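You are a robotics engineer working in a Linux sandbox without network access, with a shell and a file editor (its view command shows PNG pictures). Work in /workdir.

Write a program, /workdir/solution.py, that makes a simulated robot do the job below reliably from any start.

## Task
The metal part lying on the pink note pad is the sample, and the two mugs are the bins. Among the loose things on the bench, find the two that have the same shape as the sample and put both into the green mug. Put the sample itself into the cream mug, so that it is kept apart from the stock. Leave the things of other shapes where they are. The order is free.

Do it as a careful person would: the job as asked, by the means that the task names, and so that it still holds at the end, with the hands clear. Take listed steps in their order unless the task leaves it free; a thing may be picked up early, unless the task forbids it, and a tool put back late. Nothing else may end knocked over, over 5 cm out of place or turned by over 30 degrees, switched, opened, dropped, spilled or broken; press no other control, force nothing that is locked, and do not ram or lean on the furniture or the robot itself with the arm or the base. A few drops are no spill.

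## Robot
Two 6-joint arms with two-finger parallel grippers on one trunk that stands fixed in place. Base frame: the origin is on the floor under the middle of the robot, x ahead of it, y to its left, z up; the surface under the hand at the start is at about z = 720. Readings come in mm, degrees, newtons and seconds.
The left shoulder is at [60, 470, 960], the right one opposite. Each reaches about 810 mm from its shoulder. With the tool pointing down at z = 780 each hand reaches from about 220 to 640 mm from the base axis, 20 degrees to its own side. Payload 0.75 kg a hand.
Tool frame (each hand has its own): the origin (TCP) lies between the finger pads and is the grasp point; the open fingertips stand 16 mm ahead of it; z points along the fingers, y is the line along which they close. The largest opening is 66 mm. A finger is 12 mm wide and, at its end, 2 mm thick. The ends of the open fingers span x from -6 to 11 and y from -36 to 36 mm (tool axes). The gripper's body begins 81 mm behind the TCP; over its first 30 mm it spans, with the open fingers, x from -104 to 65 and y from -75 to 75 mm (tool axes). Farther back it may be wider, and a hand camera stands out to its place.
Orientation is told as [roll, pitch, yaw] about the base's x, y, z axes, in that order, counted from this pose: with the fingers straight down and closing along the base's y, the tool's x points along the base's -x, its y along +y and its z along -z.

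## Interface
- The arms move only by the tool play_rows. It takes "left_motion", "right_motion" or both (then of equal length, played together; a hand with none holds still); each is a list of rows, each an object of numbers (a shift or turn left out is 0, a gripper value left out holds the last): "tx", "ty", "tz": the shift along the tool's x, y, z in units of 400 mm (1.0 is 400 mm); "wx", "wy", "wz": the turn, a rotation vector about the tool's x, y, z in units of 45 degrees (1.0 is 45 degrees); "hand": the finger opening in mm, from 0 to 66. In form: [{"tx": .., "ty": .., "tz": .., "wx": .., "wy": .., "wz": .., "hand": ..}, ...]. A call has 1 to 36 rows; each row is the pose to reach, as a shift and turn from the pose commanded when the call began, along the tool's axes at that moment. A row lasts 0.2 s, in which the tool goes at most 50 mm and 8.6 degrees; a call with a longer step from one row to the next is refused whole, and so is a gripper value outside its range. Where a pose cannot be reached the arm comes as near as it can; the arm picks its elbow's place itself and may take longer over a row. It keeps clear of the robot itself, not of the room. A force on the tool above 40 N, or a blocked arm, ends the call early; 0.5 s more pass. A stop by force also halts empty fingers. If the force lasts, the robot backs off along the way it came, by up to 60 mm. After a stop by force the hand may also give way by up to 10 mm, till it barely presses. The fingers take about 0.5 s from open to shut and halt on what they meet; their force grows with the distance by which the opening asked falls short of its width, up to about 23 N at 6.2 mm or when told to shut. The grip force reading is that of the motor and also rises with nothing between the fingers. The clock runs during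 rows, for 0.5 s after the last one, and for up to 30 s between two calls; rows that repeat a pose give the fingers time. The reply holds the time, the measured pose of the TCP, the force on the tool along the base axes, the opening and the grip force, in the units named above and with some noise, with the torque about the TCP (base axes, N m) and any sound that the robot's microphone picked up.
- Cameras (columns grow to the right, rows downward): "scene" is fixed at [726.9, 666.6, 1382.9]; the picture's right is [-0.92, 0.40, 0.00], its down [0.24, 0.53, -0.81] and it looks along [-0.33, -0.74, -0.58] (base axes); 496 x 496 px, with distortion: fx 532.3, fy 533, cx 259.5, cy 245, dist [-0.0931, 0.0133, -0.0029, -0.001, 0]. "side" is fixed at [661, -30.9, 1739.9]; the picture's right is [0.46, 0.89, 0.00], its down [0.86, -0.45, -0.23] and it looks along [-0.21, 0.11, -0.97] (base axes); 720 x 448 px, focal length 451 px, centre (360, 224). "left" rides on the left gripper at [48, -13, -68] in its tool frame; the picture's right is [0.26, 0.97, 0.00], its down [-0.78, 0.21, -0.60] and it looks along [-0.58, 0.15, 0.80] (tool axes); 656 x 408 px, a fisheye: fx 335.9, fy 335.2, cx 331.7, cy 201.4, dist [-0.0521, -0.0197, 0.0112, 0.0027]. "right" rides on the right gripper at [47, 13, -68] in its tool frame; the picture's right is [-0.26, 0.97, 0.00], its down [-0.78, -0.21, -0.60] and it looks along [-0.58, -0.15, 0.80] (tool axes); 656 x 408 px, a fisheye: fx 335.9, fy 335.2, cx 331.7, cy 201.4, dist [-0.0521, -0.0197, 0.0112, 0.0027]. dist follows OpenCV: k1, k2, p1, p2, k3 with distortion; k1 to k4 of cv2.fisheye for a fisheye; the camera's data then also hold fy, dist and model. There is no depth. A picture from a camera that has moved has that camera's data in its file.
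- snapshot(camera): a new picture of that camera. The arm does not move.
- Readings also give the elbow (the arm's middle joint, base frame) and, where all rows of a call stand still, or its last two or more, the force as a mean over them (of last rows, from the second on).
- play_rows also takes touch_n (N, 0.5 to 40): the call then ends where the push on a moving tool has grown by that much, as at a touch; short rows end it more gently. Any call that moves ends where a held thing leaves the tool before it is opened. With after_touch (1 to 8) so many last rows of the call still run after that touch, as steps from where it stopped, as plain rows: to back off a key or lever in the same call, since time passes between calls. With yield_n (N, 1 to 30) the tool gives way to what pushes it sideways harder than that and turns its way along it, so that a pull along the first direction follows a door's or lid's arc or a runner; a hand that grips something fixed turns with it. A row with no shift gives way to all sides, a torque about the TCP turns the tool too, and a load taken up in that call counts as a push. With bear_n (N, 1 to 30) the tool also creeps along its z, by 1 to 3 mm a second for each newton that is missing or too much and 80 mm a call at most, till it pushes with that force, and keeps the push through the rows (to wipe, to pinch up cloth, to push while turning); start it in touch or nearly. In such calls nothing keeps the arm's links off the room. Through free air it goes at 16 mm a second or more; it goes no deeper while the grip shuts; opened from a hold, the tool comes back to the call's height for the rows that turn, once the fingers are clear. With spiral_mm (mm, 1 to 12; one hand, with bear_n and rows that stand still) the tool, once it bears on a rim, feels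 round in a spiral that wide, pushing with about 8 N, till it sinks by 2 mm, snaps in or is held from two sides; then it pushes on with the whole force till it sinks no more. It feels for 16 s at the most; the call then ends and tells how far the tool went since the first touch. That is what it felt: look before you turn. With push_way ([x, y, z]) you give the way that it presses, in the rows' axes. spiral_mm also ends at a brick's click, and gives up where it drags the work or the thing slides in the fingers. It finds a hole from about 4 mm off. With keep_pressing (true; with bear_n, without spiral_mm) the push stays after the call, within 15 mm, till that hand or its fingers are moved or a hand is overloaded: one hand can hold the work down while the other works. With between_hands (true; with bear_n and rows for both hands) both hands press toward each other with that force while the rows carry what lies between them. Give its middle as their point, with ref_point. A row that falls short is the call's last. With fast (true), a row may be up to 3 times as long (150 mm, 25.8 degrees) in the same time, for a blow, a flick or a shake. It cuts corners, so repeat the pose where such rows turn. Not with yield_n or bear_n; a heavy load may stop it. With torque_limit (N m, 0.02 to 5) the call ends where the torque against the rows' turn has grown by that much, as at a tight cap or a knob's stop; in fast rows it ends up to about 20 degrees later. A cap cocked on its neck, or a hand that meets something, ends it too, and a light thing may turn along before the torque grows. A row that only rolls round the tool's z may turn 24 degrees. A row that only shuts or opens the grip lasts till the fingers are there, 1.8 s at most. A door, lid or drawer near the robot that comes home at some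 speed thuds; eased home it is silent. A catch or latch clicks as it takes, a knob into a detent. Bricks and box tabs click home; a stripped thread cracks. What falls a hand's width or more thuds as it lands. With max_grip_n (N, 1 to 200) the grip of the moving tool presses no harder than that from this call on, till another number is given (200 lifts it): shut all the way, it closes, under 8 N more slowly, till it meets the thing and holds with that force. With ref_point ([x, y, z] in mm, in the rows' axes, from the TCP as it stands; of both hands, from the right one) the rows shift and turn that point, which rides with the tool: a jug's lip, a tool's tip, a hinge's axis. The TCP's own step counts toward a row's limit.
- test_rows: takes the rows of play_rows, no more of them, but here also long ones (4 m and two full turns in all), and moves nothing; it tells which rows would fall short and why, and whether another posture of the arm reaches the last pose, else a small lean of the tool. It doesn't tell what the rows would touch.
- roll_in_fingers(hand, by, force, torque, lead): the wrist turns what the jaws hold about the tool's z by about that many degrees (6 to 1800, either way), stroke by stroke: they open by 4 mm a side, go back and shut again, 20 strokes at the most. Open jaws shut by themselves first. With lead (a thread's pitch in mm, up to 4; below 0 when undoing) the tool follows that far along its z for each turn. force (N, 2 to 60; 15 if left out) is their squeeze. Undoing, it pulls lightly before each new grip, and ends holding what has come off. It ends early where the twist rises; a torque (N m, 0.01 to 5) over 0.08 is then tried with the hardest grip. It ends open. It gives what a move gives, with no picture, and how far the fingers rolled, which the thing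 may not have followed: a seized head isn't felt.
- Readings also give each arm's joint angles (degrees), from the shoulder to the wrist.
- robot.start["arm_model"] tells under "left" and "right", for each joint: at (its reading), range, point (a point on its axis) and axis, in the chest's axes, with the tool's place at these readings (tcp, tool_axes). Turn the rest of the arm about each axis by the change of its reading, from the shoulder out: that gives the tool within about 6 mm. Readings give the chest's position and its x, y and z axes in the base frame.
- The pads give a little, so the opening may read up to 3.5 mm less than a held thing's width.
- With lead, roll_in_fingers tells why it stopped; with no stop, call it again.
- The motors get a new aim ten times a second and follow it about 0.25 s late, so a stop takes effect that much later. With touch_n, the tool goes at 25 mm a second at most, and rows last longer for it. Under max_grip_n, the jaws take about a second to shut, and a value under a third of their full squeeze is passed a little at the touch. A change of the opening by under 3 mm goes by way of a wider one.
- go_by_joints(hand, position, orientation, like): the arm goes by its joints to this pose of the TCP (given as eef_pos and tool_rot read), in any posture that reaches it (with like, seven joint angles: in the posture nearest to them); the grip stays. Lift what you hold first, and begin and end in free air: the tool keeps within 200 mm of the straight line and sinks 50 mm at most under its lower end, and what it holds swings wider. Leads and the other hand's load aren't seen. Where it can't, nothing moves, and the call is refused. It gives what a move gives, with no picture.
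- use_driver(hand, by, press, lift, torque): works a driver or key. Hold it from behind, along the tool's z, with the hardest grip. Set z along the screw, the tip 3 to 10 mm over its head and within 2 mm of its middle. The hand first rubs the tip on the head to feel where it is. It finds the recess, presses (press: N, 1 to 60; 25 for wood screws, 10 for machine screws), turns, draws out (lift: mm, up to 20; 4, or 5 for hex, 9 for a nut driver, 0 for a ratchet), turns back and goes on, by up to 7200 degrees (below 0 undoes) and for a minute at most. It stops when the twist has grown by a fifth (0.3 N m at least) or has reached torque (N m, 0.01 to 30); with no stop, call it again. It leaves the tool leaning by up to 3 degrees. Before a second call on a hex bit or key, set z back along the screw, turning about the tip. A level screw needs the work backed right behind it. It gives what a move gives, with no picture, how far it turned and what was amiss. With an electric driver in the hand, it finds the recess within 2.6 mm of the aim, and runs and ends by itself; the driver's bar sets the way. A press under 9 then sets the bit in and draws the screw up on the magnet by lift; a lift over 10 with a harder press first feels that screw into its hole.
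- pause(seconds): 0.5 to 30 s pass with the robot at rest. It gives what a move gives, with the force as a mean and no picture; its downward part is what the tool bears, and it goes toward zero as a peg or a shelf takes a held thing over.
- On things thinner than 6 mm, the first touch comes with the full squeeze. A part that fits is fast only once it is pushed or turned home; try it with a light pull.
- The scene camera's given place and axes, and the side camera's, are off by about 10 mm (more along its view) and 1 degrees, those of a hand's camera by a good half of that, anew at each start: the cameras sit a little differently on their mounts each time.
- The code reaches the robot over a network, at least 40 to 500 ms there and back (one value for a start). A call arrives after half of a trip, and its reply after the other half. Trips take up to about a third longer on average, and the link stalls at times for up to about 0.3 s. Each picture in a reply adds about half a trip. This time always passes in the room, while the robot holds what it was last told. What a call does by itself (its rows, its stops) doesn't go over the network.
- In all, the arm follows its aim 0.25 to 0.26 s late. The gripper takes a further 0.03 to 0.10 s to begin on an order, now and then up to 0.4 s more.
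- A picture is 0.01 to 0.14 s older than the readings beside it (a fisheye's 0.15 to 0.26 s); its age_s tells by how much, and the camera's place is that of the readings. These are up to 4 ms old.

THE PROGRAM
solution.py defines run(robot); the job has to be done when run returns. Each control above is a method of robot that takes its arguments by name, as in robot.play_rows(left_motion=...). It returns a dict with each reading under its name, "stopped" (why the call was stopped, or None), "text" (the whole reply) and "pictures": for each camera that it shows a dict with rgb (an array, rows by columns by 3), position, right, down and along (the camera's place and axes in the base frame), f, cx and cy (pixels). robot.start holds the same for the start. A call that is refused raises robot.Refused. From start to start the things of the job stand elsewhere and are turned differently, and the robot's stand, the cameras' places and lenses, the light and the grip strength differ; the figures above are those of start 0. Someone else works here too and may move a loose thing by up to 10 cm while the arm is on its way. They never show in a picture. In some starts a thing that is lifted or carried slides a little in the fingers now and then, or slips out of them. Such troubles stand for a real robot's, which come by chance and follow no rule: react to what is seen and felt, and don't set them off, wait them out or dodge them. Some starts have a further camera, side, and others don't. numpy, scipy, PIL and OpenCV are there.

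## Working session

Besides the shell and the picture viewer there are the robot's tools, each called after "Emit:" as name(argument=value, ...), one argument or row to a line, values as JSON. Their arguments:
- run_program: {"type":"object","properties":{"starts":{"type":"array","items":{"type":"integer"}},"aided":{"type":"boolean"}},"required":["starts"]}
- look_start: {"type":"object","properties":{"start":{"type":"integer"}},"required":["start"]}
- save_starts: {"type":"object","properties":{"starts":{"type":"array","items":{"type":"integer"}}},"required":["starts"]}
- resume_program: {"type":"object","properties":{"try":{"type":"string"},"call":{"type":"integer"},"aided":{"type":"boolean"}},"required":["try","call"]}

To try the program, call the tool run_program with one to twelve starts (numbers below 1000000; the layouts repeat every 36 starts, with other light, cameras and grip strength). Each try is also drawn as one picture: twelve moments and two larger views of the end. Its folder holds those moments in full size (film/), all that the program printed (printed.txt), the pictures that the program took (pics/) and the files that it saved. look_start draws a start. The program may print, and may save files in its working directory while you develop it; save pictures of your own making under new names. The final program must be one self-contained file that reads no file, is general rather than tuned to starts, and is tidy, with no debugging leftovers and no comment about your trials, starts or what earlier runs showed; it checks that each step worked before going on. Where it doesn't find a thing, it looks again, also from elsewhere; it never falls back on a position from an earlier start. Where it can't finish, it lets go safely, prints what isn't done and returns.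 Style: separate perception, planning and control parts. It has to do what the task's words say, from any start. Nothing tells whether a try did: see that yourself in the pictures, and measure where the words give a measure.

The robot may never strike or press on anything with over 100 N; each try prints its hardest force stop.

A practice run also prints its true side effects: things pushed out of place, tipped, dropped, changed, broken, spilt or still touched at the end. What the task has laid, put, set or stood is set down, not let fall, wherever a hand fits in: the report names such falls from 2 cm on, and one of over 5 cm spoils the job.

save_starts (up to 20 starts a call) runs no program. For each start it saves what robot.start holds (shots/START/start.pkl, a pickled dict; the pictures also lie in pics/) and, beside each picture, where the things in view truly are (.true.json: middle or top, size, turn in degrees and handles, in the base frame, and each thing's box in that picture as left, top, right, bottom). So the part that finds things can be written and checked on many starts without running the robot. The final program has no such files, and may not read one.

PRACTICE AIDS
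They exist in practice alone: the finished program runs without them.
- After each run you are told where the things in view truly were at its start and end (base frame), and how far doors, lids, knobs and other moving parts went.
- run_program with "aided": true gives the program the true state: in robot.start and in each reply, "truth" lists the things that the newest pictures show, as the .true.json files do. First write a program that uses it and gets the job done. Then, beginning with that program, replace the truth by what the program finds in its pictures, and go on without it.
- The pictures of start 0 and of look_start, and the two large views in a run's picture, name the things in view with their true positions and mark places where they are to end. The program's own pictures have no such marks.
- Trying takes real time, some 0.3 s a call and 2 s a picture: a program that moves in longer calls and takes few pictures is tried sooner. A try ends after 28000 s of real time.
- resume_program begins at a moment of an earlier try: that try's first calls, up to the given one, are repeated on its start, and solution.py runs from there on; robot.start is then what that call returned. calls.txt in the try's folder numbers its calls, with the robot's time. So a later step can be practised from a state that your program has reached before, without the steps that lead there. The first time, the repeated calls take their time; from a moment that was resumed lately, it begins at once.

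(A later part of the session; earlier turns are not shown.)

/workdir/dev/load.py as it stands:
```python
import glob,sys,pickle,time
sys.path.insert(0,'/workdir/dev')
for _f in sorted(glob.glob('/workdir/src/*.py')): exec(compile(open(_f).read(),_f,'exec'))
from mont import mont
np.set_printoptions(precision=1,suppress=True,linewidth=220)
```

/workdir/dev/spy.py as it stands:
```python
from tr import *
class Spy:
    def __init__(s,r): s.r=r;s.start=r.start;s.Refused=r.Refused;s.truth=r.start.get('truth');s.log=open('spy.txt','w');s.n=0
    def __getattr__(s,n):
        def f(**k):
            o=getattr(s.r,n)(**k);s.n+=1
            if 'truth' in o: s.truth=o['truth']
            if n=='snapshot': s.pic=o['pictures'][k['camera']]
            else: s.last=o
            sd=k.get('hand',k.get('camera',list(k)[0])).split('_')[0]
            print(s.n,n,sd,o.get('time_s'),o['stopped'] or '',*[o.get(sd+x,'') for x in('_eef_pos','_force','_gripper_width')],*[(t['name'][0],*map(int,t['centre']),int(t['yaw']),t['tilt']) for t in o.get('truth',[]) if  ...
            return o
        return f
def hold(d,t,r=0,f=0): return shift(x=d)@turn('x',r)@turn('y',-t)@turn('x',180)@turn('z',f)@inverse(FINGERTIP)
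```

```bash
cd /workdir && cat src/e_control.py src/f_job.py
```

```text
# ======================================================================================
# Control
# ======================================================================================

class Setback(Exception):
    """A step did not work out."""


class Arm:
    """Brings one soft, sticky arm to true poses, and takes its camera's pictures."""

    def __init__(self, robot, side):
        self.robot, self.side = robot, side
        self.model = ArmModel(robot.start, side)
        self.opening = FULL_OPENING
        self.command = self.model.read_pose(robot.start)
        self.sense = np.zeros(6)
        self.load = None
        self.take(robot.start)
        self.sight = View(robot.start["pictures"][side], self.model, self.joints, FULL_OPENING)

    def take(self, reply):
        self.joints = self.model.exact_joints(reply)
        self.width = reply[self.side + "_gripper_width"]

    @property
    def pose(self):
        return self.model.true_pose(self.joints)

    @property
    def bend(self):
        return 1 if self.joints[4] >= 0 else -1

    def aim(self, joints, last):
        """The joints to ask for so that, coming from the last ones, the arm comes to rest at these."""
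        self.sense = np.clip(self.sense + (joints - last) / 0.1, -1, 1)
        load = np.r_[0, self.model.levers(joints) / [500, 300, 90, 90], 0]
        sag = [0, 0.31, 0, 0, 0, 0] + load * [0, 0.85, 0.32, 0.6, 0.3, 0]
        friction = [0.14, 0.48, 0.36, 0.08, 0.2, 0.22] + load * [0, 0.48, 0, 0, 0, 0]
        return joints - sag + friction * self.sense

    def finish(self, reply, command, may_stop=False):
        self.take(reply)
        self.command = self.model.read_pose(reply) if reply["stopped"] else command
        if reply["stopped"] and not may_stop:
            raise Setback(f"the {self.side} arm stopped: {reply['stopped']}")
        return bool(reply["stopped"])

    def swing(self, joints, stride=80):
        """Go to a posture through free air, no joint turning by more than the stride in one call."""
        count = int(abs(joints - self.joints).max() / stride) + 1
        for stop in np.linspace(self.joints, joints, count + 1)[1:]:
            aim = np.clip(self.aim(stop, self.joints), *self.model.limits)
            command = self.model.forward(aim)
            try:
                self.finish(self.robot.go_by_joints(hand=self.side, position=place(command).tolist(),
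                                                    orientation=reading_angles(command).tolist(),
                                                    like=self.model.robot_joints(aim)), command)
            except self.robot.Refused as refusal:
                if stride < 25:
                    raise Setback(f"the {self.side} arm has no way there: {refusal}") from refusal
                self.swing(stop, stride / 2)

    def play(self, commands, openings, may_stop=False, **options):
        """Send commanded poses as rows; tells whether the call was stopped."""
        rows = []
        for command, opening in zip(commands, openings):
            change = inverse(self.command) @ command
            values = np.r_[place(change) / 400, turn_vector(change) / 45, opening]
            rows.append(dict(zip(("tx", "ty", "tz", "wx", "wy", "wz", "hand"), values.tolist())))
        try:
            reply = self.robot.play_rows(**{self.side + "_motion": rows}, **options)
        except self.robot.Refused as refusal:
            raise Setback(f"the {self.side} arm's move was refused: {refusal}") from refusal
        self.opening = openings[-1]
        return self.finish(reply, commands[-1], may_stop)

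    def glide(self, pose, step=18.0, touch=None):
        """Go straight to a true pose, so many mm in each row; tells whether a touch ended that early."""
        start, last, commands = self.pose, self.joints, []
        change = inverse(start) @ pose
        change = np.r_[place(change), turn_vector(change)]
        count = min(int(max(length(change[:3]) / step, length(change[3:]) / 5)) + 1, 34)
        for share in np.arange(1, count + 1) / count:
            joints = self.model.joints_for(start @ nudge(change * share), self.bend)
            if self.model.slack(joints) < 0 or abs(joints - last).max() > 25:
                raise Setback(f"the {self.side} arm cannot follow the line")
            commands.append(self.model.forward(self.aim(joints, last)))
            last = joints
        options = {"touch_n": touch, "may_stop": True} if touch else {}
        return self.play(commands + commands[-1:], [self.opening] * (count + 1), **options)

    def land(self, pose):
        """Stand the fingertips lightly on the ground, which is near the height of this pose or a little lower."""
        self.glide(shift(z=10) @ pose, 10)
        for depth in np.arange(4, max(place(pose @ FINGERTIP)[2] - BENCH_Z, 0) + 9, 4):
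            below = shift(z=-depth) @ pose
            self.glide(below, 2.5)
            if place(self.pose)[2] > place(below)[2] + 2:
                self.relax()
                return

    def relax(self):
        """Stop pushing against the joints' friction, so that the hand only rests on what it touches."""
        self.sense[:] = 0
        self.play([shift(z=-3) @ self.model.forward(self.aim(self.joints, self.joints))], [self.opening])

    def lower(self, pose):
        """Go gently down to a pose; tells whether the hand got there. Friction can feel like a touch once."""
        if self.glide(pose, 4, touch=25):
            self.glide(pose, 4, touch=15)
        return place(self.pose)[2] < place(pose)[2] + 15

    def grip(self, *openings):
        self.play([self.command] * len(openings), openings)

    @property
    def holds_something(self):
        return self.opening == 0 and self.width > 1

    def check_grip(self):
        if not 2.8 < self.width < 10.5:
            raise Setback(f"the {self.side} fingers stand {self.width} mm apart, which is no spoon's handle")

    def release(self):
        """Open the fingers a little; a spoon that they held is from now on taken to lie below them."""
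        if self.load:
            spoon = footing(self.pose @ inverse(self.load.hold))
            spoon[2, 3] = BENCH_Z
            self.load.errand.spoon, self.load = spoon, None
        self.grip(max(self.width + 6, 12), *[max(self.width + 6, GRASP_OPENING)] * 3)

    def look(self):
        self.take(self.robot.pause(seconds=0.5))
        picture = self.robot.snapshot(camera=self.side)["pictures"][self.side]
        return View(picture, self.model, self.joints, self.width)


# ======================================================================================
# The job
# ======================================================================================

@dataclass(eq=False)
class Errand:
    """One spoon, where it was last known to be, and the mug that it belongs in."""
    name: str
    mug: str
    spoon: np.ndarray = None
    let_go_in_mug: bool = False
    done: bool = False
    vain_searches: int = 0
    tried_holds: list = field(default_factory=list)
    looked_from: list = field(default_factory=list)


@dataclass(eq=False)
class Load:
    """The spoon that a hand holds: the tool's pose on it, and a tool pose that lays it back."""
    errand: Errand
    hold: np.ndarray
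    origin: np.ndarray


class Job:
    def __init__(self, robot):
        self.arms = {side: Arm(robot, side) for side in SIDES}
        self.errands = [Errand("the sample", "cream"), Errand("the first matching spoon", "green"),
                        Errand("the second matching spoon", "green")]
        self.mugs = {}
        self.bench = None
        self.surveys = itertools.count()

    # Moving about

    def partner(self, arm):
        return next(other for other in self.arms.values() if other is not arm)

    def room(self, arm=None, more=()):
        """What there is to keep clear of; for an arm, that includes the other one and its load."""
        spheres = list(more)
        if arm:
            other = self.partner(arm)
            spheres.append(arm_spheres(other.model, other.joints))
            if other.load:
                spheres.append(carried(other.pose @ inverse(other.load.hold), SPOON_SPHERES))
        return Room(self.bench, self.mugs.values(), spheres)

    def travel(self, arm, joints):
        if arm.model.slack(joints) < 0:
            raise Setback(f"the {arm.side} arm does not reach there")
        route = plan_route(arm.model, self.room(arm), arm.joints, joints, max(arm.opening, arm.width),
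                           arm.load.hold if arm.load else None)
        if route is None:
            raise Setback(f"the {arm.side} arm has no free way")
        for stop in route:
            arm.swing(stop)

    def rest(self, arm):
        """Bring an arm out of the way; if it finds no way, the other one goes first."""
        def park(*arms):
            for each in arms:
                if abs(each.joints - rest_posture(each.model)).max() > 4:
                    self.travel(each, rest_posture(each.model))

        try:
            park(arm)
        except Setback:
            park(self.partner(arm), arm)

    # Looking

    def look_at(self, arm, points, count, looked_from):
        """Views of some points, each from another direction than the last few."""
        def preference(directions, joints):
            apart = np.degrees(np.arccos(np.clip(directions @ np.reshape(looked_from[-3:], (-1, 3)).T, -1, 1)))
            return 4 * np.maximum(1 - apart / 45, 0).sum(-1) + abs(joints - arm.joints).max(-1) / 80

        views = []
        for _ in range(count):
            posture = plan_look(arm.sight, self.room(arm), points, preference)
            if posture is None:
                raise Setback(f"the {arm.side} arm has no place to look from")
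            looked_from.append(unit(place(arm.model.true_camera(posture)) - points.mean(0)))
            self.travel(arm, posture)
            views.append(arm.look())
        return views

    def survey(self):
        """Views of the whole bench from both hands."""
        views, repeat = [], next(self.surveys)
        for arm in self.arms.values():
            self.rest(self.partner(arm))
            for posture in survey_postures(arm.model, repeat):
                self.travel(arm, posture)
                views.append(arm.look())
        return views

    def prepare(self):
        """Calibrate the arms by their pictures, map the bench, and find the mugs and the three spoons."""
        views = self.survey()
        for arm in self.arms.values():
            arm.model.mount = fit_mount([view for view in views if view.model is arm.model])
            arm.sight.locate()
        if not calibrate([arm.model for arm in self.arms.values()], views):
            raise Setback("the pictures of the bench do not agree")
        self.mugs = find_mugs(views)
        spoons = find_spoons(views, self.mugs.values(), None)
        self.bench = BenchMap(past_mugs(views, self.mugs.values()), spoons)
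        if len(self.mugs) < 2 or self.bench.pad is None:
            raise Setback("a mug or the note pad is not to be seen")
        from_pad = [length(middle(spoon) - self.bench.pad) for spoon in spoons]
        if min(from_pad, default=np.inf) > 120:
            raise Setback("the sample is not to be seen")
        spoons.insert(0, spoons.pop(np.argmin(from_pad)))
        for errand, spoon in zip(self.errands, spoons + [None, None]):
            errand.spoon = spoon
        if len(spoons) != len(self.errands):
            raise Setback(f"{len(spoons) - 1} things look like the sample")

    def identify(self, spoons):
        """Which of the spoons seen is whose: the pairing that needs the fewest and shortest moves."""
        errands = [errand for errand in self.errands if not errand.done]
        moves = [[300 if errand.spoon is None else displacement(errand.spoon, spoon) for spoon in spoons]
                 for errand in errands]
        pairs = linear_sum_assignment(np.sqrt(np.reshape(moves, (len(errands), len(spoons)))))
        return {errands[i]: spoons[j] for i, j in zip(*pairs)}

    def spoons_round(self, point, views):
        """The spoons that lie near a point, each under its errand."""
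        return self.identify(find_spoons(views, self.mugs.values(), self.bench, area_round(point), 8))

    def search(self, errand):
        """Look for an errand's spoon on the whole bench, and then in its mug."""
        views = self.survey()
        for seen in find_mugs(views).values():
            self.note_mug(seen)
        matches = self.identify(find_spoons(views, self.mugs.values(), self.bench))
        for owner, spoon in matches.items():
            owner.spoon = spoon
        if errand in matches:
            return
        errand.vain_searches += 1
        if errand.spoon is not None:
            lost_at_mug = length((middle(errand.spoon) - self.mugs[errand.mug].rim)[:2]) < 150
            errand.done = self.confirm(errand, lost_at_mug and errand.vain_searches > 2)

    def note_mug(self, seen):
        known = self.mugs.setdefault(seen.colour, seen)
        known.spoons = [shift(*seen.rim - known.rim) @ spoon for spoon in known.spoons]
        known.rim, known.ear = seen.rim, seen.ear

    def inspect_mug(self, arm, mug):
        """Find a mug anew from close by; gives the views."""
        for _ in range(3):
            points = mug.rim + np.vstack([circle(55, 6) + [0, 0, 25], [0, 0, 5]])
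            views = self.look_at(arm, points, 3, mug.looked_from)
            seen = find_mugs(views, area_round(mug.rim)).get(mug.colour)
            if seen:
                self.note_mug(seen)
                return views
        raise Setback(f"the {mug.colour} mug is not to be seen")

    def examine(self, arm, errand, guess):
        """Look for an errand's spoon from close by, round a guessed pose; tells whether it is there."""
        self.rest(self.partner(arm))
        for _ in range(2):
            views = self.look_at(arm, transform(guess, SPOON_SPHERES[::2, :3]), 2, errand.looked_from)
            for mug in self.mugs.values():
                if mug_has_moved(views, mug):
                    self.inspect_mug(arm, mug)
            matches = self.spoons_round(middle(guess), views)
            if errand in matches:
                errand.spoon = matches[errand]
                return True
        return False

    def confirm(self, errand, may_be_nested):
        """Whether an errand's spoon stands in its mug. Two spoons can nest so closely that they look like one."""
        mug = self.mugs[errand.mug]
        arm = self.nearest_arm(mug.rim)
        expected = sum(other.mug == errand.mug and (other.done or other is errand) for other in self.errands)
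        self.rest(self.partner(arm))
        for _ in range(2):
            views = self.inspect_mug(arm, mug)
            standing = standing_spoons(views, mug)[:expected]
            stray = self.spoons_round(mug.rim, views).get(errand)
            if stray is not None and self.examine(arm, errand, stray):
                return False
            mug.spoons = standing or mug.spoons
            if len(mug.spoons) >= (1 if may_be_nested else expected):
                return True
        return False

    # Handling

    def free_space(self, errand):
        return self.bench.free_space([other.spoon for other in self.errands
                                      if not (other is errand or other.done or other.spoon is None)])

    def plan(self, errand):
        return plan_transfer([arm.model for arm in self.arms.values()], self.room(), errand.spoon,
                             self.mugs[errand.mug], self.free_space(errand), errand.tried_holds)

    def nearest_arm(self, point):
        return min(self.arms.values(), key=lambda arm: length(arm.model.shoulder - point))

    def reach_for(self, arm, errand, hold, opening):
        """Bring a hand over a spoon, check its place from there, and stand the fingertips down for a hold."""
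        errand.tried_holds.append(hold)
        arm.grip(GRASP_OPENING + 12)
        self.travel(arm, arm.model.joints_for(approach(footing(errand.spoon) @ hold)))
        spoon = spoon_below(past_mugs([arm.look()], self.mugs.values()), errand.spoon)
        if spoon is None:
            raise Setback(f"{errand.name} is no longer under the hand")
        errand.spoon = spoon
        arm.grip(opening)
        arm.land(footing(spoon) @ hold)

    def drag(self, arm, errand, transfer):
        self.reach_for(arm, errand, transfer.hold, 0)
        x, y, _ = place(transfer.spot) - place(footing(errand.spoon))
        errand.spoon = shift(x, y) @ errand.spoon
        arm.glide(shift(z=-4) @ arm.pose, 2.5)
        arm.glide(shift(x, y, -5) @ arm.pose, 5)
        arm.glide(shift(z=45) @ arm.pose)
        arm.grip(FULL_OPENING)

    def pick(self, arm, errand, hold):
        self.reach_for(arm, errand, hold, GRASP_OPENING)
        arm.grip(14, 0, 0)
        arm.check_grip()
        way_up = lift_off(self.room(), errand.spoon) @ arm.pose
        arm.load = Load(errand, inverse(errand.spoon) @ arm.pose, shift(z=-55) @ way_up[-1])
        for tool in way_up:
            arm.glide(tool, 12)
        arm.check_grip()

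    def set_down(self, arm, tool):
        """Lay the held spoon on the bench, with the tool at this pose."""
        self.travel(arm, arm.model.joints_for(shift(z=55) @ tool))
        if not arm.holds_something:
            raise Setback(f"the spoon has left the {arm.side} hand")
        arm.land(tool)
        arm.release()
        arm.glide(approach(tool))
        arm.grip(FULL_OPENING)

    def post_watcher(self, arm, mug, insertion):
        """Bring the free hand's camera to where it sees, from the side, the held spoon and the mug."""
        def preference(directions, _):
            return 7 * (1 - abs(directions @ insertion.tool[:3, 1]))

        watcher = self.partner(arm)
        lowered = arm_spheres(arm.model, arm.model.joints_for(insertion.tool, insertion.bend))
        spoon = transform(arm.pose @ inverse(arm.load.hold), SPOON_SPHERES[[0, 6, 8, 9, 10], :3])
        points = np.vstack([spoon, mug.rim + circle(MUG_RADIUS, 4)])
        posture = plan_look(watcher.sight, self.room(watcher, [lowered]), points, preference, (15, 25, 35, 50))
        if posture is None:
            raise Setback(f"the {watcher.side} arm has no place to watch from")
        self.travel(watcher, posture)

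    def bring_over(self, arm, mug):
        """Hold the spoon, bowl down, over the mug's mouth; gives the insertion that lies straight below."""
        insertion = plan_insertion(arm.model, self.room(arm), mug, arm.load.hold, arm.joints)
        if not np.isfinite(insertion.cost):
            raise Setback(f"the {mug.colour} mug cannot be reached with this hold")
        self.travel(arm, arm.model.joints_for(OVER_MUG @ insertion.tool, insertion.bend))
        arm.check_grip()
        return insertion

    def line_up(self, arm, mug):
        """Bring the held spoon over the mug until the other hand's camera shows both as they are taken to be.

        Gives the tool's pose in the mug and a picture from that camera with the spoon out of that line.
        """
        watcher = self.partner(arm)
        for _ in range(5):
            self.rest(watcher)
            self.post_watcher(arm, mug, self.bring_over(arm, mug))
            over, first = arm.pose, watcher.look()
            if mug_has_moved([first], mug):
                self.inspect_mug(watcher, mug)
                continue
            arm.glide(plan_sway(arm.model, self.room(arm), arm.joints, arm.load.hold, first.pose))
            second = watcher.look()
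            arm.check_grip()
            views = [HandView(first, over, arm.width, second), HandView(second, arm.pose, arm.width, first)]
            hold = measure_hold(views, arm.load.hold)
            if hold is None:
                raise Setback("the spoon cannot be made out in the fingers")
            slid = length(place(inverse(hold) @ SPOON_TIP) - place(inverse(arm.load.hold) @ SPOON_TIP))
            arm.load.hold = hold
            if slid < 25:
                return self.bring_over(arm, mug).tool, second
        raise Setback(f"the spoon does not come to rest over the {mug.colour} mug")

    def has_entered(self, arm, mug, backdrop):
        """Whether the other hand's camera shows the held spoon's bowl in the mug's mouth."""
        view = self.partner(arm).look()
        arm.check_grip()
        hold = measure_hold([HandView(view, arm.pose, arm.width, backdrop, mug.mouth)], arm.load.hold)
        return (hold is not None and not mug_has_moved([view], mug)
                and length((place(arm.pose @ inverse(hold) @ SPOON_BOWL) - mug.rim)[:2]) < MUG_RADIUS - 10)

    def insert(self, arm, errand):
        """Stand the held spoon in its mug and take the hand away."""
        mug = self.mugs[errand.mug]
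        for _ in range(3):
            tool, backdrop = self.line_up(arm, mug)
            arm.glide(shift(z=60) @ tool, 8)
            if self.has_entered(arm, mug, backdrop) and arm.lower(tool):
                break
            arm.glide(OVER_MUG @ tool)
        else:
            raise Setback(f"the spoon does not go down into the {mug.colour} mug")
        arm.release()
        errand.let_go_in_mug = True
        arm.glide(OVER_MUG @ tool, 12)
        arm.grip(FULL_OPENING)

    def recover(self, arm):
        """Put back what a hand still holds, and bring it up into free air, open."""
        if arm.load and arm.holds_something:
            self.rest(self.partner(arm))
            self.set_down(arm, plan_lay_back(arm.model, self.room(), arm.load.origin, arm.load.hold,
                                             self.free_space(arm.load.errand)))
        if arm.opening < FULL_OPENING:
            if arm.width < 1:
                arm.glide(shift(z=6) @ arm.pose)
            arm.release()
            if place(arm.pose)[2] < BENCH_Z + 170:
                arm.glide(approach(arm.pose))
            arm.grip(FULL_OPENING)

    def recover_arms(self):
        for arm, _ in itertools.product(self.arms.values(), range(3)):
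            try:
                self.recover(arm)
            except Setback as setback:
                print(f"While recovering: {setback}.")

    def attempt(self, errand):
        """Take an errand one step on from wherever its spoon now is."""
        for arm in self.arms.values():
            if arm.load:
                self.insert(arm, arm.load.errand)
        if errand.let_go_in_mug:
            errand.done = errand.let_go_in_mug = self.confirm(errand, True)
            return
        assumed = errand.spoon
        if assumed is None:
            self.search(errand)
            return
        transfer = self.plan(errand)
        if not self.examine(self.arms.get(transfer.side) or self.nearest_arm(middle(assumed)), errand, assumed):
            self.search(errand)
            return
        moved, side = displacement(assumed, errand.spoon), transfer.side
        if moved > 5:
            transfer = self.plan(errand)
        if not transfer.side:
            raise Setback(f"neither arm can take {errand.name} to its mug")
        if moved < 60 and transfer.side == side:
            self.carry_out(errand, transfer)

    def carry_out(self, errand, transfer):
        arm = self.arms[transfer.side]
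        if transfer.dragged:
            self.drag(arm, errand, transfer)
            return
        self.pick(arm, errand, transfer.hold)
        if transfer.spot is None:
            self.insert(arm, errand)
        else:
            self.set_down(arm, transfer.spot @ transfer.hold)
            errand.tried_holds.clear()

    def survives(self, step, *arguments):
        """Run a step; after a setback or a fit that broke down, say so and bring the arms to a safe state."""
        try:
            step(*arguments)
            return True
        except (Setback, ValueError, cv2.error) as setback:
            print(f"Setback: {setback}.")
            self.recover_arms()
            return False

    def work(self):
        for _ in range(4):
            if self.survives(self.prepare):
                break
        for errand in self.errands if len(self.mugs) == 2 and self.errands[0].spoon is not None else ():
            for _ in range(16):
                if not errand.done and errand.vain_searches < 4:
                    self.survives(self.attempt, errand)
        for arm in self.arms.values():
            self.survives(self.rest, arm)


def run(robot):
    job = Job(robot)
    job.work()
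    for errand in job.errands:
        print(f"{'Done' if errand.done else 'NOT done'}: {errand.name} into the {errand.mug} mug.")
```

Emit:
run_program(
  starts=[133,137,138,139,140,141,142,143],
  aided=true,
)

```text
start 133: the program ran to its end; ended at 385 s after 225 calls; force stops 0; side effects: none; picture: runs/025_start133/film.png
truly, at the start (base frame, mm): teaspoon middle [328.0, 258.0, 727.0], turned 6.0 degrees; mug middle [499.0, 160.0, 767.0], turned 129.0 degrees; teaspoon middle [303.0, -17.0, 727.0], turned -157.0 degrees; teaspoon middle [395.0, -170.0, 736.0], turned -90.0 degrees; mug middle [551.0, -23.0, 767.0], turned -102.0 degrees; usb stick middle [245.0, -120.0, 724.0], turned -90.0 degrees; pencil middle [260.0, 150.0, 724.0], turned -5.0 degrees; sticky notes middle [395.0, -170.0, 725.0], turned -90.0 degrees; room key middle [315.0, 70.0, 721.0], turned -90.0 degrees; marker pen middle [300.0, 340.0, 729.0], turned -10.0 degrees
truly, at the end (base frame, mm): teaspoon middle [516.0, 124.0, 791.0], turned 111.0 degrees; mug middle [499.0, 160.0, 767.0], turned 130.0 degrees; teaspoon middle [516.0, 139.0, 785.0], turned 123.0 degrees; teaspoon middle [568.0, 15.0, 792.0], turned -134.0 degrees; mug middle [551.0, -23.0, 767.0], turned -102.0 degrees; marker pen middle [300.0, 340.0, 729.0], turned -10.0 degrees; right white pillow middle [630.0, -606.0, 794.0]
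truly, parts that move: right lamp switch turns from -7 (shut) to 7 (open) degrees: 7 at the start, 7 to 7 on the way, 7 at the end; left lamp switch turns from -7 (shut) to 7 (open) degrees: -7 at the start, -7 to -7 on the way, -7 at the end
75 the right arm stopped: stopped in row 6 (right hand): the held thing left the tool

start 137: the program ran to its end; ended at 533 s after 390 calls; force stops 0; side effects: pencil was pushed out of place; picture: runs/025_start137/film.png
truly, at the start (base frame, mm): teaspoon middle [288.0, 141.0, 727.0], turned -163.0 degrees; mug middle [560.0, 120.0, 767.0], turned -26.0 degrees; teaspoon middle [339.0, -106.0, 727.0], turned -108.0 degrees; teaspoon middle [495.0, -270.0, 736.0], turned -90.0 degrees; mug middle [700.0, -164.0, 767.0], turned 116.0 degrees; pencil middle [360.0, 50.0, 724.0], turned -5.0 degrees; room key middle [415.0, -30.0, 721.0], turned -90.0 degrees; usb stick middle [345.0, -220.0, 724.0], turned -90.0 degrees; marker pen middle [400.0, 240.0, 729.0], turned -10.0 degrees; sticky notes middle [495.0, -270.0, 725.0], turned -90.0 degrees
truly, at the end (base frame, mm): teaspoon middle [554.0, 110.0, 790.0], turned 130.0 degrees; mug middle [560.0, 120.0, 767.0], turned -26.0 degrees; teaspoon middle [554.0, 126.0, 785.0], turned 141.0 degrees; teaspoon middle [717.0, -160.0, 791.0], turned -117.0 degrees; mug middle [700.0, -164.0, 767.0], turned 116.0 degrees; marker pen middle [400.0, 240.0, 729.0], turned -10.0 degrees; usb stick middle [345.0, -220.0, 724.0], turned -90.0 degrees; sticky notes middle [497.0, -269.0, 725.0], turned -90.0 degrees
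truly, parts that move: left bench drawer slides from 0 (shut) to 360 (open) mm: 0 at the start, 0 to 0 on the way, 0 at the end; right bench drawer slides from 0 (shut) to 360 (open) mm: 0 at the start, 0 to 0 on the way, 0 at the end; right lamp switch turns from -7 (shut) to 7 (open) degrees: 7 at the start, 7 to 7 on the way, 7 at the end; left lamp switch turns from -7 (shut) to 7 (open) degrees: -7 at the start, -7 to -7 on the way, -7 at the end; fan speed dial turns from 0 (shut) to 240 (open) degrees: 0 at the start, 0 to 0 on the way, 0 at the end
121 the left fingers stand 0.0 mm apart, which is no spoon's handle.
122 While recovering: the left arm stopped: stopped in row 1 (left hand): the held thing left the tool
146 the left arm stopped: stopped (left hand): the held thing left the tool
198 the left arm stopped: stopped (left hand): the held thing left the tool
224 the left fingers stand 1.6 mm apart, which is no spoon's handle.
300 the second matching spoon is no longer under the hand.

start 138: the program ran to its end; ended at 305 s after 198 calls; force stops 0; side effects: none; picture: runs/025_start138/film.png
truly, at the start (base frame, mm): teaspoon middle [322.0, 203.0, 727.0], turned 176.0 degrees; mug middle [525.0, 163.0, 767.0], turned -135.0 degrees; teaspoon middle [281.0, -41.0, 727.0], turned -148.0 degrees; teaspoon middle [445.0, -220.0, 736.0], turned -90.0 degrees; mug middle [581.0, -169.0, 767.0], turned 18.0 degrees; pencil middle [310.0, 100.0, 724.0], turned -5.0 degrees; room key middle [365.0, 20.0, 721.0], turned -90.0 degrees; marker pen middle [350.0, 290.0, 729.0], turned -10.0 degrees; usb stick middle [295.0, -170.0, 724.0], turned -90.0 degrees; sticky notes middle [445.0, -220.0, 725.0], turned -90.0 degrees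; front left coiled white cable wide plug middle [656.0, 189.0, 735.0], turned 36.0 degrees; coiled ivory cable small plug middle [668.0, 104.0, 732.0], turned -163.0 degrees; front left coiled white cable middle [676.0, 188.0, 727.0]; front left coiled white cable small plug middle [680.0, 211.0, 734.0], turned 56.0 degrees; coiled ivory cable middle [687.0, 126.0, 727.0]
truly, at the end (base frame, mm): teaspoon middle [547.0, 178.0, 785.0], turned -164.0 degrees; mug middle [525.0, 163.0, 767.0], turned -135.0 degrees; teaspoon middle [559.0, 174.0, 790.0], turned 178.0 degrees; teaspoon middle [578.0, -158.0, 791.0], turned -129.0 degrees; mug middle [581.0, -169.0, 767.0], turned 18.0 degrees; marker pen middle [350.0, 290.0, 729.0], turned -10.0 degrees
truly, parts that move: left bench drawer slides from 0 (shut) to 360 (open) mm: 0 at the start, 0 to 0 on the way, 0 at the end; right bench drawer slides from 0 (shut) to 360 (open) mm: 0 at the start, 0 to 0 on the way, 0 at the end

start 139: the program ran to its end; ended at 383 s after 272 calls; force stops 0; side effects: none; picture: runs/025_start139/film.png
truly, at the start (base frame, mm): teaspoon middle [333.0, 300.0, 727.0], turned 175.0 degrees; mug middle [545.0, 206.0, 767.0], turned 33.0 degrees; teaspoon middle [362.0, 36.0, 727.0], turned -12.0 degrees; teaspoon middle [445.0, -120.0, 736.0], turned -90.0 degrees; mug middle [597.0, -20.0, 767.0], turned -27.0 degrees; usb stick middle [295.0, -70.0, 724.0], turned -90.0 degrees; sticky notes middle [445.0, -120.0, 725.0], turned -90.0 degrees; room key middle [365.0, 120.0, 721.0], turned -90.0 degrees; pencil middle [310.0, 200.0, 724.0], turned -5.0 degrees; marker pen middle [350.0, 390.0, 729.0], turned -10.0 degrees
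truly, at the end (base frame, mm): teaspoon middle [554.0, 198.0, 792.0], turned -172.0 degrees; mug middle [545.0, 206.0, 767.0], turned 33.0 degrees; teaspoon middle [543.0, 178.0, 790.0], turned 149.0 degrees; teaspoon middle [593.0, 6.0, 791.0], turned -131.0 degrees; mug middle [597.0, -20.0, 767.0], turned -27.0 degrees; marker pen middle [350.0, 390.0, 729.0], turned -10.0 degrees; pencil middle [310.0, 200.0, 724.0], turned -5.0 degrees
truly, parts that move: right bench drawer slides from 0 (shut) to 360 (open) mm: 0 at the start, 0 to 0 on the way, 0 at the end; right lamp switch turns from -7 (shut) to 7 (open) degrees: 7 at the start, 7 to 7 on the way, 7 at the end; left lamp switch turns from -7 (shut) to 7 (open) degrees: -7 at the start, -7 to -7 on the way, -7 at the end; left bench drawer slides from 0 (shut) to 360 (open) mm: 0 at the start, 0 to 0 on the way, 0 at the end
76 the right arm stopped: stopped in row 6 (right hand): the held thing left the tool
173 the left arm stopped: stopped (left hand): the held thing left the tool

start 140: the program ran to its end; ended at 353 s after 198 calls; force stops 0; side effects: none; picture: runs/025_start140/film.png
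truly, at the start (base frame, mm): teaspoon middle [448.0, 172.0, 727.0], turned 89.0 degrees; mug middle [536.0, 122.0, 767.0], turned 84.0 degrees; teaspoon middle [273.0, -32.0, 727.0], turned 100.0 degrees; teaspoon middle [445.0, -220.0, 736.0], turned -90.0 degrees; mug middle [607.0, -90.0, 767.0], turned 131.0 degrees; usb stick middle [295.0, -170.0, 724.0], turned -90.0 degrees; sticky notes middle [445.0, -220.0, 725.0], turned -90.0 degrees; pencil middle [310.0, 100.0, 724.0], turned -5.0 degrees; marker pen middle [350.0, 290.0, 729.0], turned -10.0 degrees; room key middle [365.0, 20.0, 721.0], turned -90.0 degrees
truly, at the end (base frame, mm): teaspoon middle [546.0, 94.0, 787.0], turned 106.0 degrees; mug middle [536.0, 122.0, 767.0], turned 84.0 degrees; teaspoon middle [515.0, 88.0, 792.0], turned 39.0 degrees; teaspoon middle [631.0, -83.0, 792.0], turned -132.0 degrees; mug middle [607.0, -90.0, 767.0], turned 131.0 degrees; marker pen middle [350.0, 290.0, 729.0], turned -10.0 degrees
truly, parts that move: left bench drawer slides from 0 (shut) to 360 (open) mm: 0 at the start, 0 to 0 on the way, 0 at the end; right bench drawer slides from 0 (shut) to 360 (open) mm: 0 at the start, 0 to 0 on the way, 0 at the end; right lamp switch turns from -7 (shut) to 7 (open) degrees: 7 at the start, 7 to 7 on the way, 7 at the end; left lamp switch turns from -7 (shut) to 7 (open) degrees: -7 at the start, -7 to -7 on the way, -7 at the end

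start 141: the program ran to its end; ended at 496 s after 334 calls; force stops 0; side effects: none; picture: runs/025_start141/film.png
truly, at the start (base frame, mm): teaspoon middle [322.0, 209.0, 727.0], turned 7.0 degrees; mug middle [449.0, 89.0, 767.0], turned 167.0 degrees; teaspoon middle [397.0, -47.0, 727.0], turned 7.0 degrees; teaspoon middle [395.0, -220.0, 736.0], turned -90.0 degrees; mug middle [574.0, -152.0, 767.0], turned -157.0 degrees; sticky notes middle [395.0, -220.0, 725.0], turned -90.0 degrees; usb stick middle [245.0, -170.0, 724.0], turned -90.0 degrees; pencil middle [260.0, 100.0, 724.0], turned -5.0 degrees; room key middle [315.0, 20.0, 721.0], turned -90.0 degrees; marker pen middle [300.0, 290.0, 729.0], turned -10.0 degrees
truly, at the end (base frame, mm): teaspoon middle [487.0, 92.0, 791.0], turned -171.0 degrees; mug middle [449.0, 89.0, 767.0], turned 167.0 degrees; teaspoon middle [463.0, 108.0, 791.0], turned -115.0 degrees; teaspoon middle [603.0, -126.0, 791.0], turned -132.0 degrees; mug middle [574.0, -152.0, 767.0], turned -157.0 degrees; marker pen middle [300.0, 290.0, 729.0], turned -10.0 degrees; sticky notes middle [401.0, -219.0, 725.0], turned -92.0 degrees
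truly, parts that move: right lamp switch turns from -7 (shut) to 7 (open) degrees: 7 at the start, 7 to 7 on the way, 7 at the end; left lamp switch turns from -7 (shut) to 7 (open) degrees: -7 at the start, -7 to -7 on the way, -7 at the end
277 the right fingers stand 0.0 mm apart, which is no spoon's handle.
278 While recovering: the right arm stopped: stopped in row 1 (right hand): the held thing left the tool

start 142: the program ran to its end; ended at 365 s after 236 calls; force stops 0; side effects: none; picture: runs/025_start142/film.png
truly, at the start (base frame, mm): teaspoon middle [386.0, 218.0, 727.0], turned -176.0 degrees; mug middle [403.0, -16.0, 767.0], turned -3.0 degrees; teaspoon middle [203.0, 31.0, 727.0], turned 0.0 degrees; teaspoon middle [395.0, -220.0, 736.0], turned -90.0 degrees; mug middle [560.0, -68.0, 767.0], turned 85.0 degrees; pencil middle [260.0, 100.0, 724.0], turned -5.0 degrees; room key middle [315.0, 20.0, 721.0], turned -90.0 degrees; marker pen middle [300.0, 290.0, 729.0], turned -10.0 degrees; usb stick middle [245.0, -170.0, 724.0], turned -90.0 degrees; front left coiled white cable wide plug middle [606.0, 189.0, 735.0], turned 36.0 degrees; coiled ivory cable small plug middle [618.0, 104.0, 732.0], turned -163.0 degrees; sticky notes middle [395.0, -220.0, 725.0], turned -90.0 degrees; coiled ivory cable middle [637.0, 126.0, 727.0]; front left coiled white cable middle [626.0, 188.0, 727.0]; front left coiled white cable small plug middle [630.0, 211.0, 734.0], turned 56.0 degrees; coiled ivory cable wide plug middle [658.0, 121.0, 735.0], turned -150.0 degrees
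truly, at the end (base frame, mm): teaspoon middle [408.0, -17.0, 791.0], turned 178.0 degrees; mug middle [403.0, -16.0, 767.0], turned -3.0 degrees; teaspoon middle [402.0, -8.0, 789.0], turned -165.0 degrees; teaspoon middle [566.0, -66.0, 791.0], turned -111.0 degrees; mug middle [560.0, -68.0, 767.0], turned 85.0 degrees; marker pen middle [300.0, 290.0, 729.0], turned -10.0 degrees; sticky notes middle [398.0, -220.0, 725.0], turned -91.0 degrees
truly, parts that move: right lamp switch turns from -7 (shut) to 7 (open) degrees: 7 at the start, 7 to 7 on the way, 7 at the end; left lamp switch turns from -7 (shut) to 7 (open) degrees: -7 at the start, -7 to -7 on the way, -7 at the end

start 143: the program ran to its end; ended at 353 s after 227 calls; force stops 0; side effects: none; picture: runs/025_start143/film.png
truly, at the start (base frame, mm): teaspoon middle [285.0, 160.0, 727.0], turned -81.0 degrees; mug middle [599.0, 26.0, 767.0], turned 1.0 degrees; teaspoon middle [315.0, -66.0, 727.0], turned 141.0 degrees; teaspoon middle [495.0, -270.0, 736.0], turned -90.0 degrees; mug middle [687.0, -185.0, 767.0], turned 135.0 degrees; pencil middle [360.0, 50.0, 724.0], turned -5.0 degrees; marker pen middle [400.0, 240.0, 729.0], turned -10.0 degrees; room key middle [415.0, -30.0, 721.0], turned -90.0 degrees; usb stick middle [345.0, -220.0, 724.0], turned -90.0 degrees; sticky notes middle [495.0, -270.0, 725.0], turned -90.0 degrees
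truly, at the end (base frame, mm): teaspoon middle [599.0, 15.0, 790.0], turned 173.0 degrees; mug middle [599.0, 26.0, 767.0], turned 1.0 degrees; teaspoon middle [602.0, 40.0, 792.0], turned -157.0 degrees; teaspoon middle [713.0, -179.0, 791.0], turned -131.0 degrees; mug middle [687.0, -185.0, 767.0], turned 135.0 degrees; marker pen middle [400.0, 240.0, 729.0], turned -10.0 degrees; usb stick middle [345.0, -220.0, 724.0], turned -90.0 degrees; sticky notes middle [497.0, -270.0, 725.0], turned -91.0 degrees
truly, parts that move: left bench drawer slides from 0 (shut) to 360 (open) mm: 0 at the start, 0 to 0 on the way, 0 at the end; right bench drawer slides from 0 (shut) to 360 (open) mm: 0 at the start, 0 to 0 on the way, 0 at the end; right lamp switch turns from -7 (shut) to 7 (open) degrees: 7 at the start, 7 to 7 on the way, 7 at the end; left lamp switch turns from -7 (shut) to 7 (open) degrees: -7 at the start, -7 to -7 on the way, -7 at the end; fan speed dial turns from 0 (shut) to 240 (open) degrees: 0 at the start, 0 to 0 on the way, 0 at the end
117 the first matching spoon is no longer under the hand.
```

```bash
cd /workdir/dev && cat moved.py && python moved.py 25_137; cat j.sh s.sh; cat harness.py
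```

```text
from tr import *
for r in sys.argv[1:]:
    R=Run(r);last={}
    for i,l in enumerate(R.L):
        for t in l['truth'] or []:
            if t['name'] in('teaspoon','mug') or not t.get('centre'): continue
            o=last.setdefault(t['name'],t)
            if length(np.array(o['centre'])-t['centre'])>4 or abs(((o.get('yaw') or 0)-(t.get('yaw') or 0)+180)%360-180)>4: print(r,i,l['n'],t['name'],o['centre'],o.get('yaw'),'->',t['centre'],t.get('yaw'));last[t['name']]=t
25_137 39 204 pencil [360.0, 50.0, 724.0] -5.0 -> [358.0, 12.0, 724.0] -13.0
#!/bin/bash
# j.sh run start from to
awk -v a=$3 -v b=$4 '$1>=a && $1<=b' /workdir/runs/$(printf %03d $1)_start$2/job.txt | sed "s/array//g; s/[][()',]//g; s/\. / /g; s/  */ /g; s/the first matching spoon/1st/; s/the second matching spoon/2nd/" | cut -c1-170
#!/bin/bash
awk -v a=$3 -v b=$4 '$1>=a && $1<=b && $2!="pause" && $2!="snapshot"' /workdir/runs/$(printf %03d $1)_start$2/spy.txt | sed "s/(the readings.*measured one//; s/[][(',]//g; s/  */ /g" | cut -c1-220
from spy import *
import load,traceback,inspect
SEEN=set()
def harness(robot,patch=None):
    robot=Spy(robot);LOG=[];CALLS=[];out=open('job.txt','w');J=[]
    def say(*a): print('%3d'%robot.n,*a,file=out,flush=True)
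    load.print=lambda *a:(say('PRINT',*a),None if a[0].startswith("Done") or (robot.n,a[0]) in SEEN or SEEN.add((robot.n,a[0])) else print(robot.n,str(a[0]).replace('Setback: ','').split('; the comm')[0][:130]))
    sp=lambda p:'None' if p is None else '(%.0f %.0f %.0f y%.0f p%.0f%s)'%(*middle(p),bearing_of(p[:3,0]),np.degrees(np.arcsin(p[2,0])),' OVER' if p[2,2]<0 else '')
    look=Arm.look
    def spied(a):
        v=look(a);v.index=len(LOG)
        LOG.append(dict(tag=[f.function for f in inspect.stack()[1:] if f.function not in('look_at','f')][0],n=robot.n,side=a.side,pic={k:x for k,x in robot.pic.items() if k!='rgb'},png=cv2.imencode('.png',robot.pic['rgb'])[1],joints=a.joints,width=a.width,truth=robot.truth));return v
    Arm.look=spied
    def wrap(name,show):
        g=getattr(load,name)
        def f(views,*a):
            t=time.time();r=g(views,*a);I=[getattr(v,'view',v).index for v in views];CALLS.append((name,I,([[(v.tool,v.backdrop.index,v.view.mouth) for v in views]] if name=='measure_hold' else [])+copy.deepcopy([list(x) if type(x).__name__=='dict_values' else None if isinstance(x,BenchMap) else x for x in a]),copy.deepcopy(r)));x=show(r,views,*a)
            if x is not None: say(name,'%d-%d'%(I[0],I[-1]),x)
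            return r
        setattr(load,name,f)
    wrap('find_spoons',lambda r,V,m,*a:[sp(p)+'%.2f'%spoon_likeness(past_mugs(V,m),p) for p in r])
    wrap('find_mugs',lambda r,*a:[(m.colour,m.rim.round(),int(m.ear)) for m in r.values()])
    wrap('spoon_below',lambda r,V,p:(sp(r),(100*LYING_SPOON.support(V,p if r is None else r,.8)).round()))
    wrap('measure_hold',lambda r,V,h:(hd(h),None if r is None else (hd(r),round(HELD_SPOON.score(V,inverse(r),.7),2),(100*HELD_SPOON.support(V,inverse(r),.7)).round(),min([round(length(t['centre']-middle(V[-1].tool@inverse(r)))) for t in robot.truth or [] if t['name']=='teaspoon']+[999]))))
    wrap('standing_spoons',lambda r,V,m:[sp(p)+str((100*STANDING_SPOON.support([v.past([],(m.rim,34)) for v in V],p,.7)).round()) for p in r])
    wrap('mug_has_moved',lambda r,V,m:(m.colour,r,(refine_rim(V,m.rim,3)[0]-m.rim).round(),round(refine_rim(V,m.rim,3)[1],2)) if r or len(V)==1 else None)
    def method(cls,name,show):
        g=getattr(cls,name)
        def f(s,*a):
            r=g(s,*a);say(name,show(r,s,*a));return r
        setattr(cls,name,f)
    method(Job,'__init__',lambda r,s,*a:J.append(s))
    method(Job,'plan',lambda r,s,e:e.name+' '+desc(r))
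    method(Job,'bring_over',lambda r,s,a,m:'%.1f bend %d tip %s pitch %.0f'%(r.cost,r.bend,(place(r.tool@inverse(a.load.hold)@SPOON_TIP)-m.rim+[0,0,88]).round(),np.degrees(np.arccos(-r.tool[2,2]))))
    method(Arm,'land',lambda r,a,p:(place(a.pose)-place(p),place(a.pose@FINGERTIP)[2].round(1),robot.last[a.side+'_force']))
    method(Arm,'release',lambda r,a:robot.last[a.side+'_force'])
    g=load.adjust_bundle;load.adjust_bundle=lambda *a:(lambda r:(say('bundle',r),r)[1])(g(*a))
    np.set_printoptions(legacy='1.25')
    if patch: patch(robot,say)
    try: load.run(robot)
    except Exception: say(traceback.format_exc());print(traceback.format_exc()[-700:])
    finally:
        pickle.dump(dict(start=robot.start,log=LOG,calls=CALLS,cal={s:(a.model.mount,a.model.errors) for s,a in J[0].arms.items()}),open('data.pkl','wb'))
```

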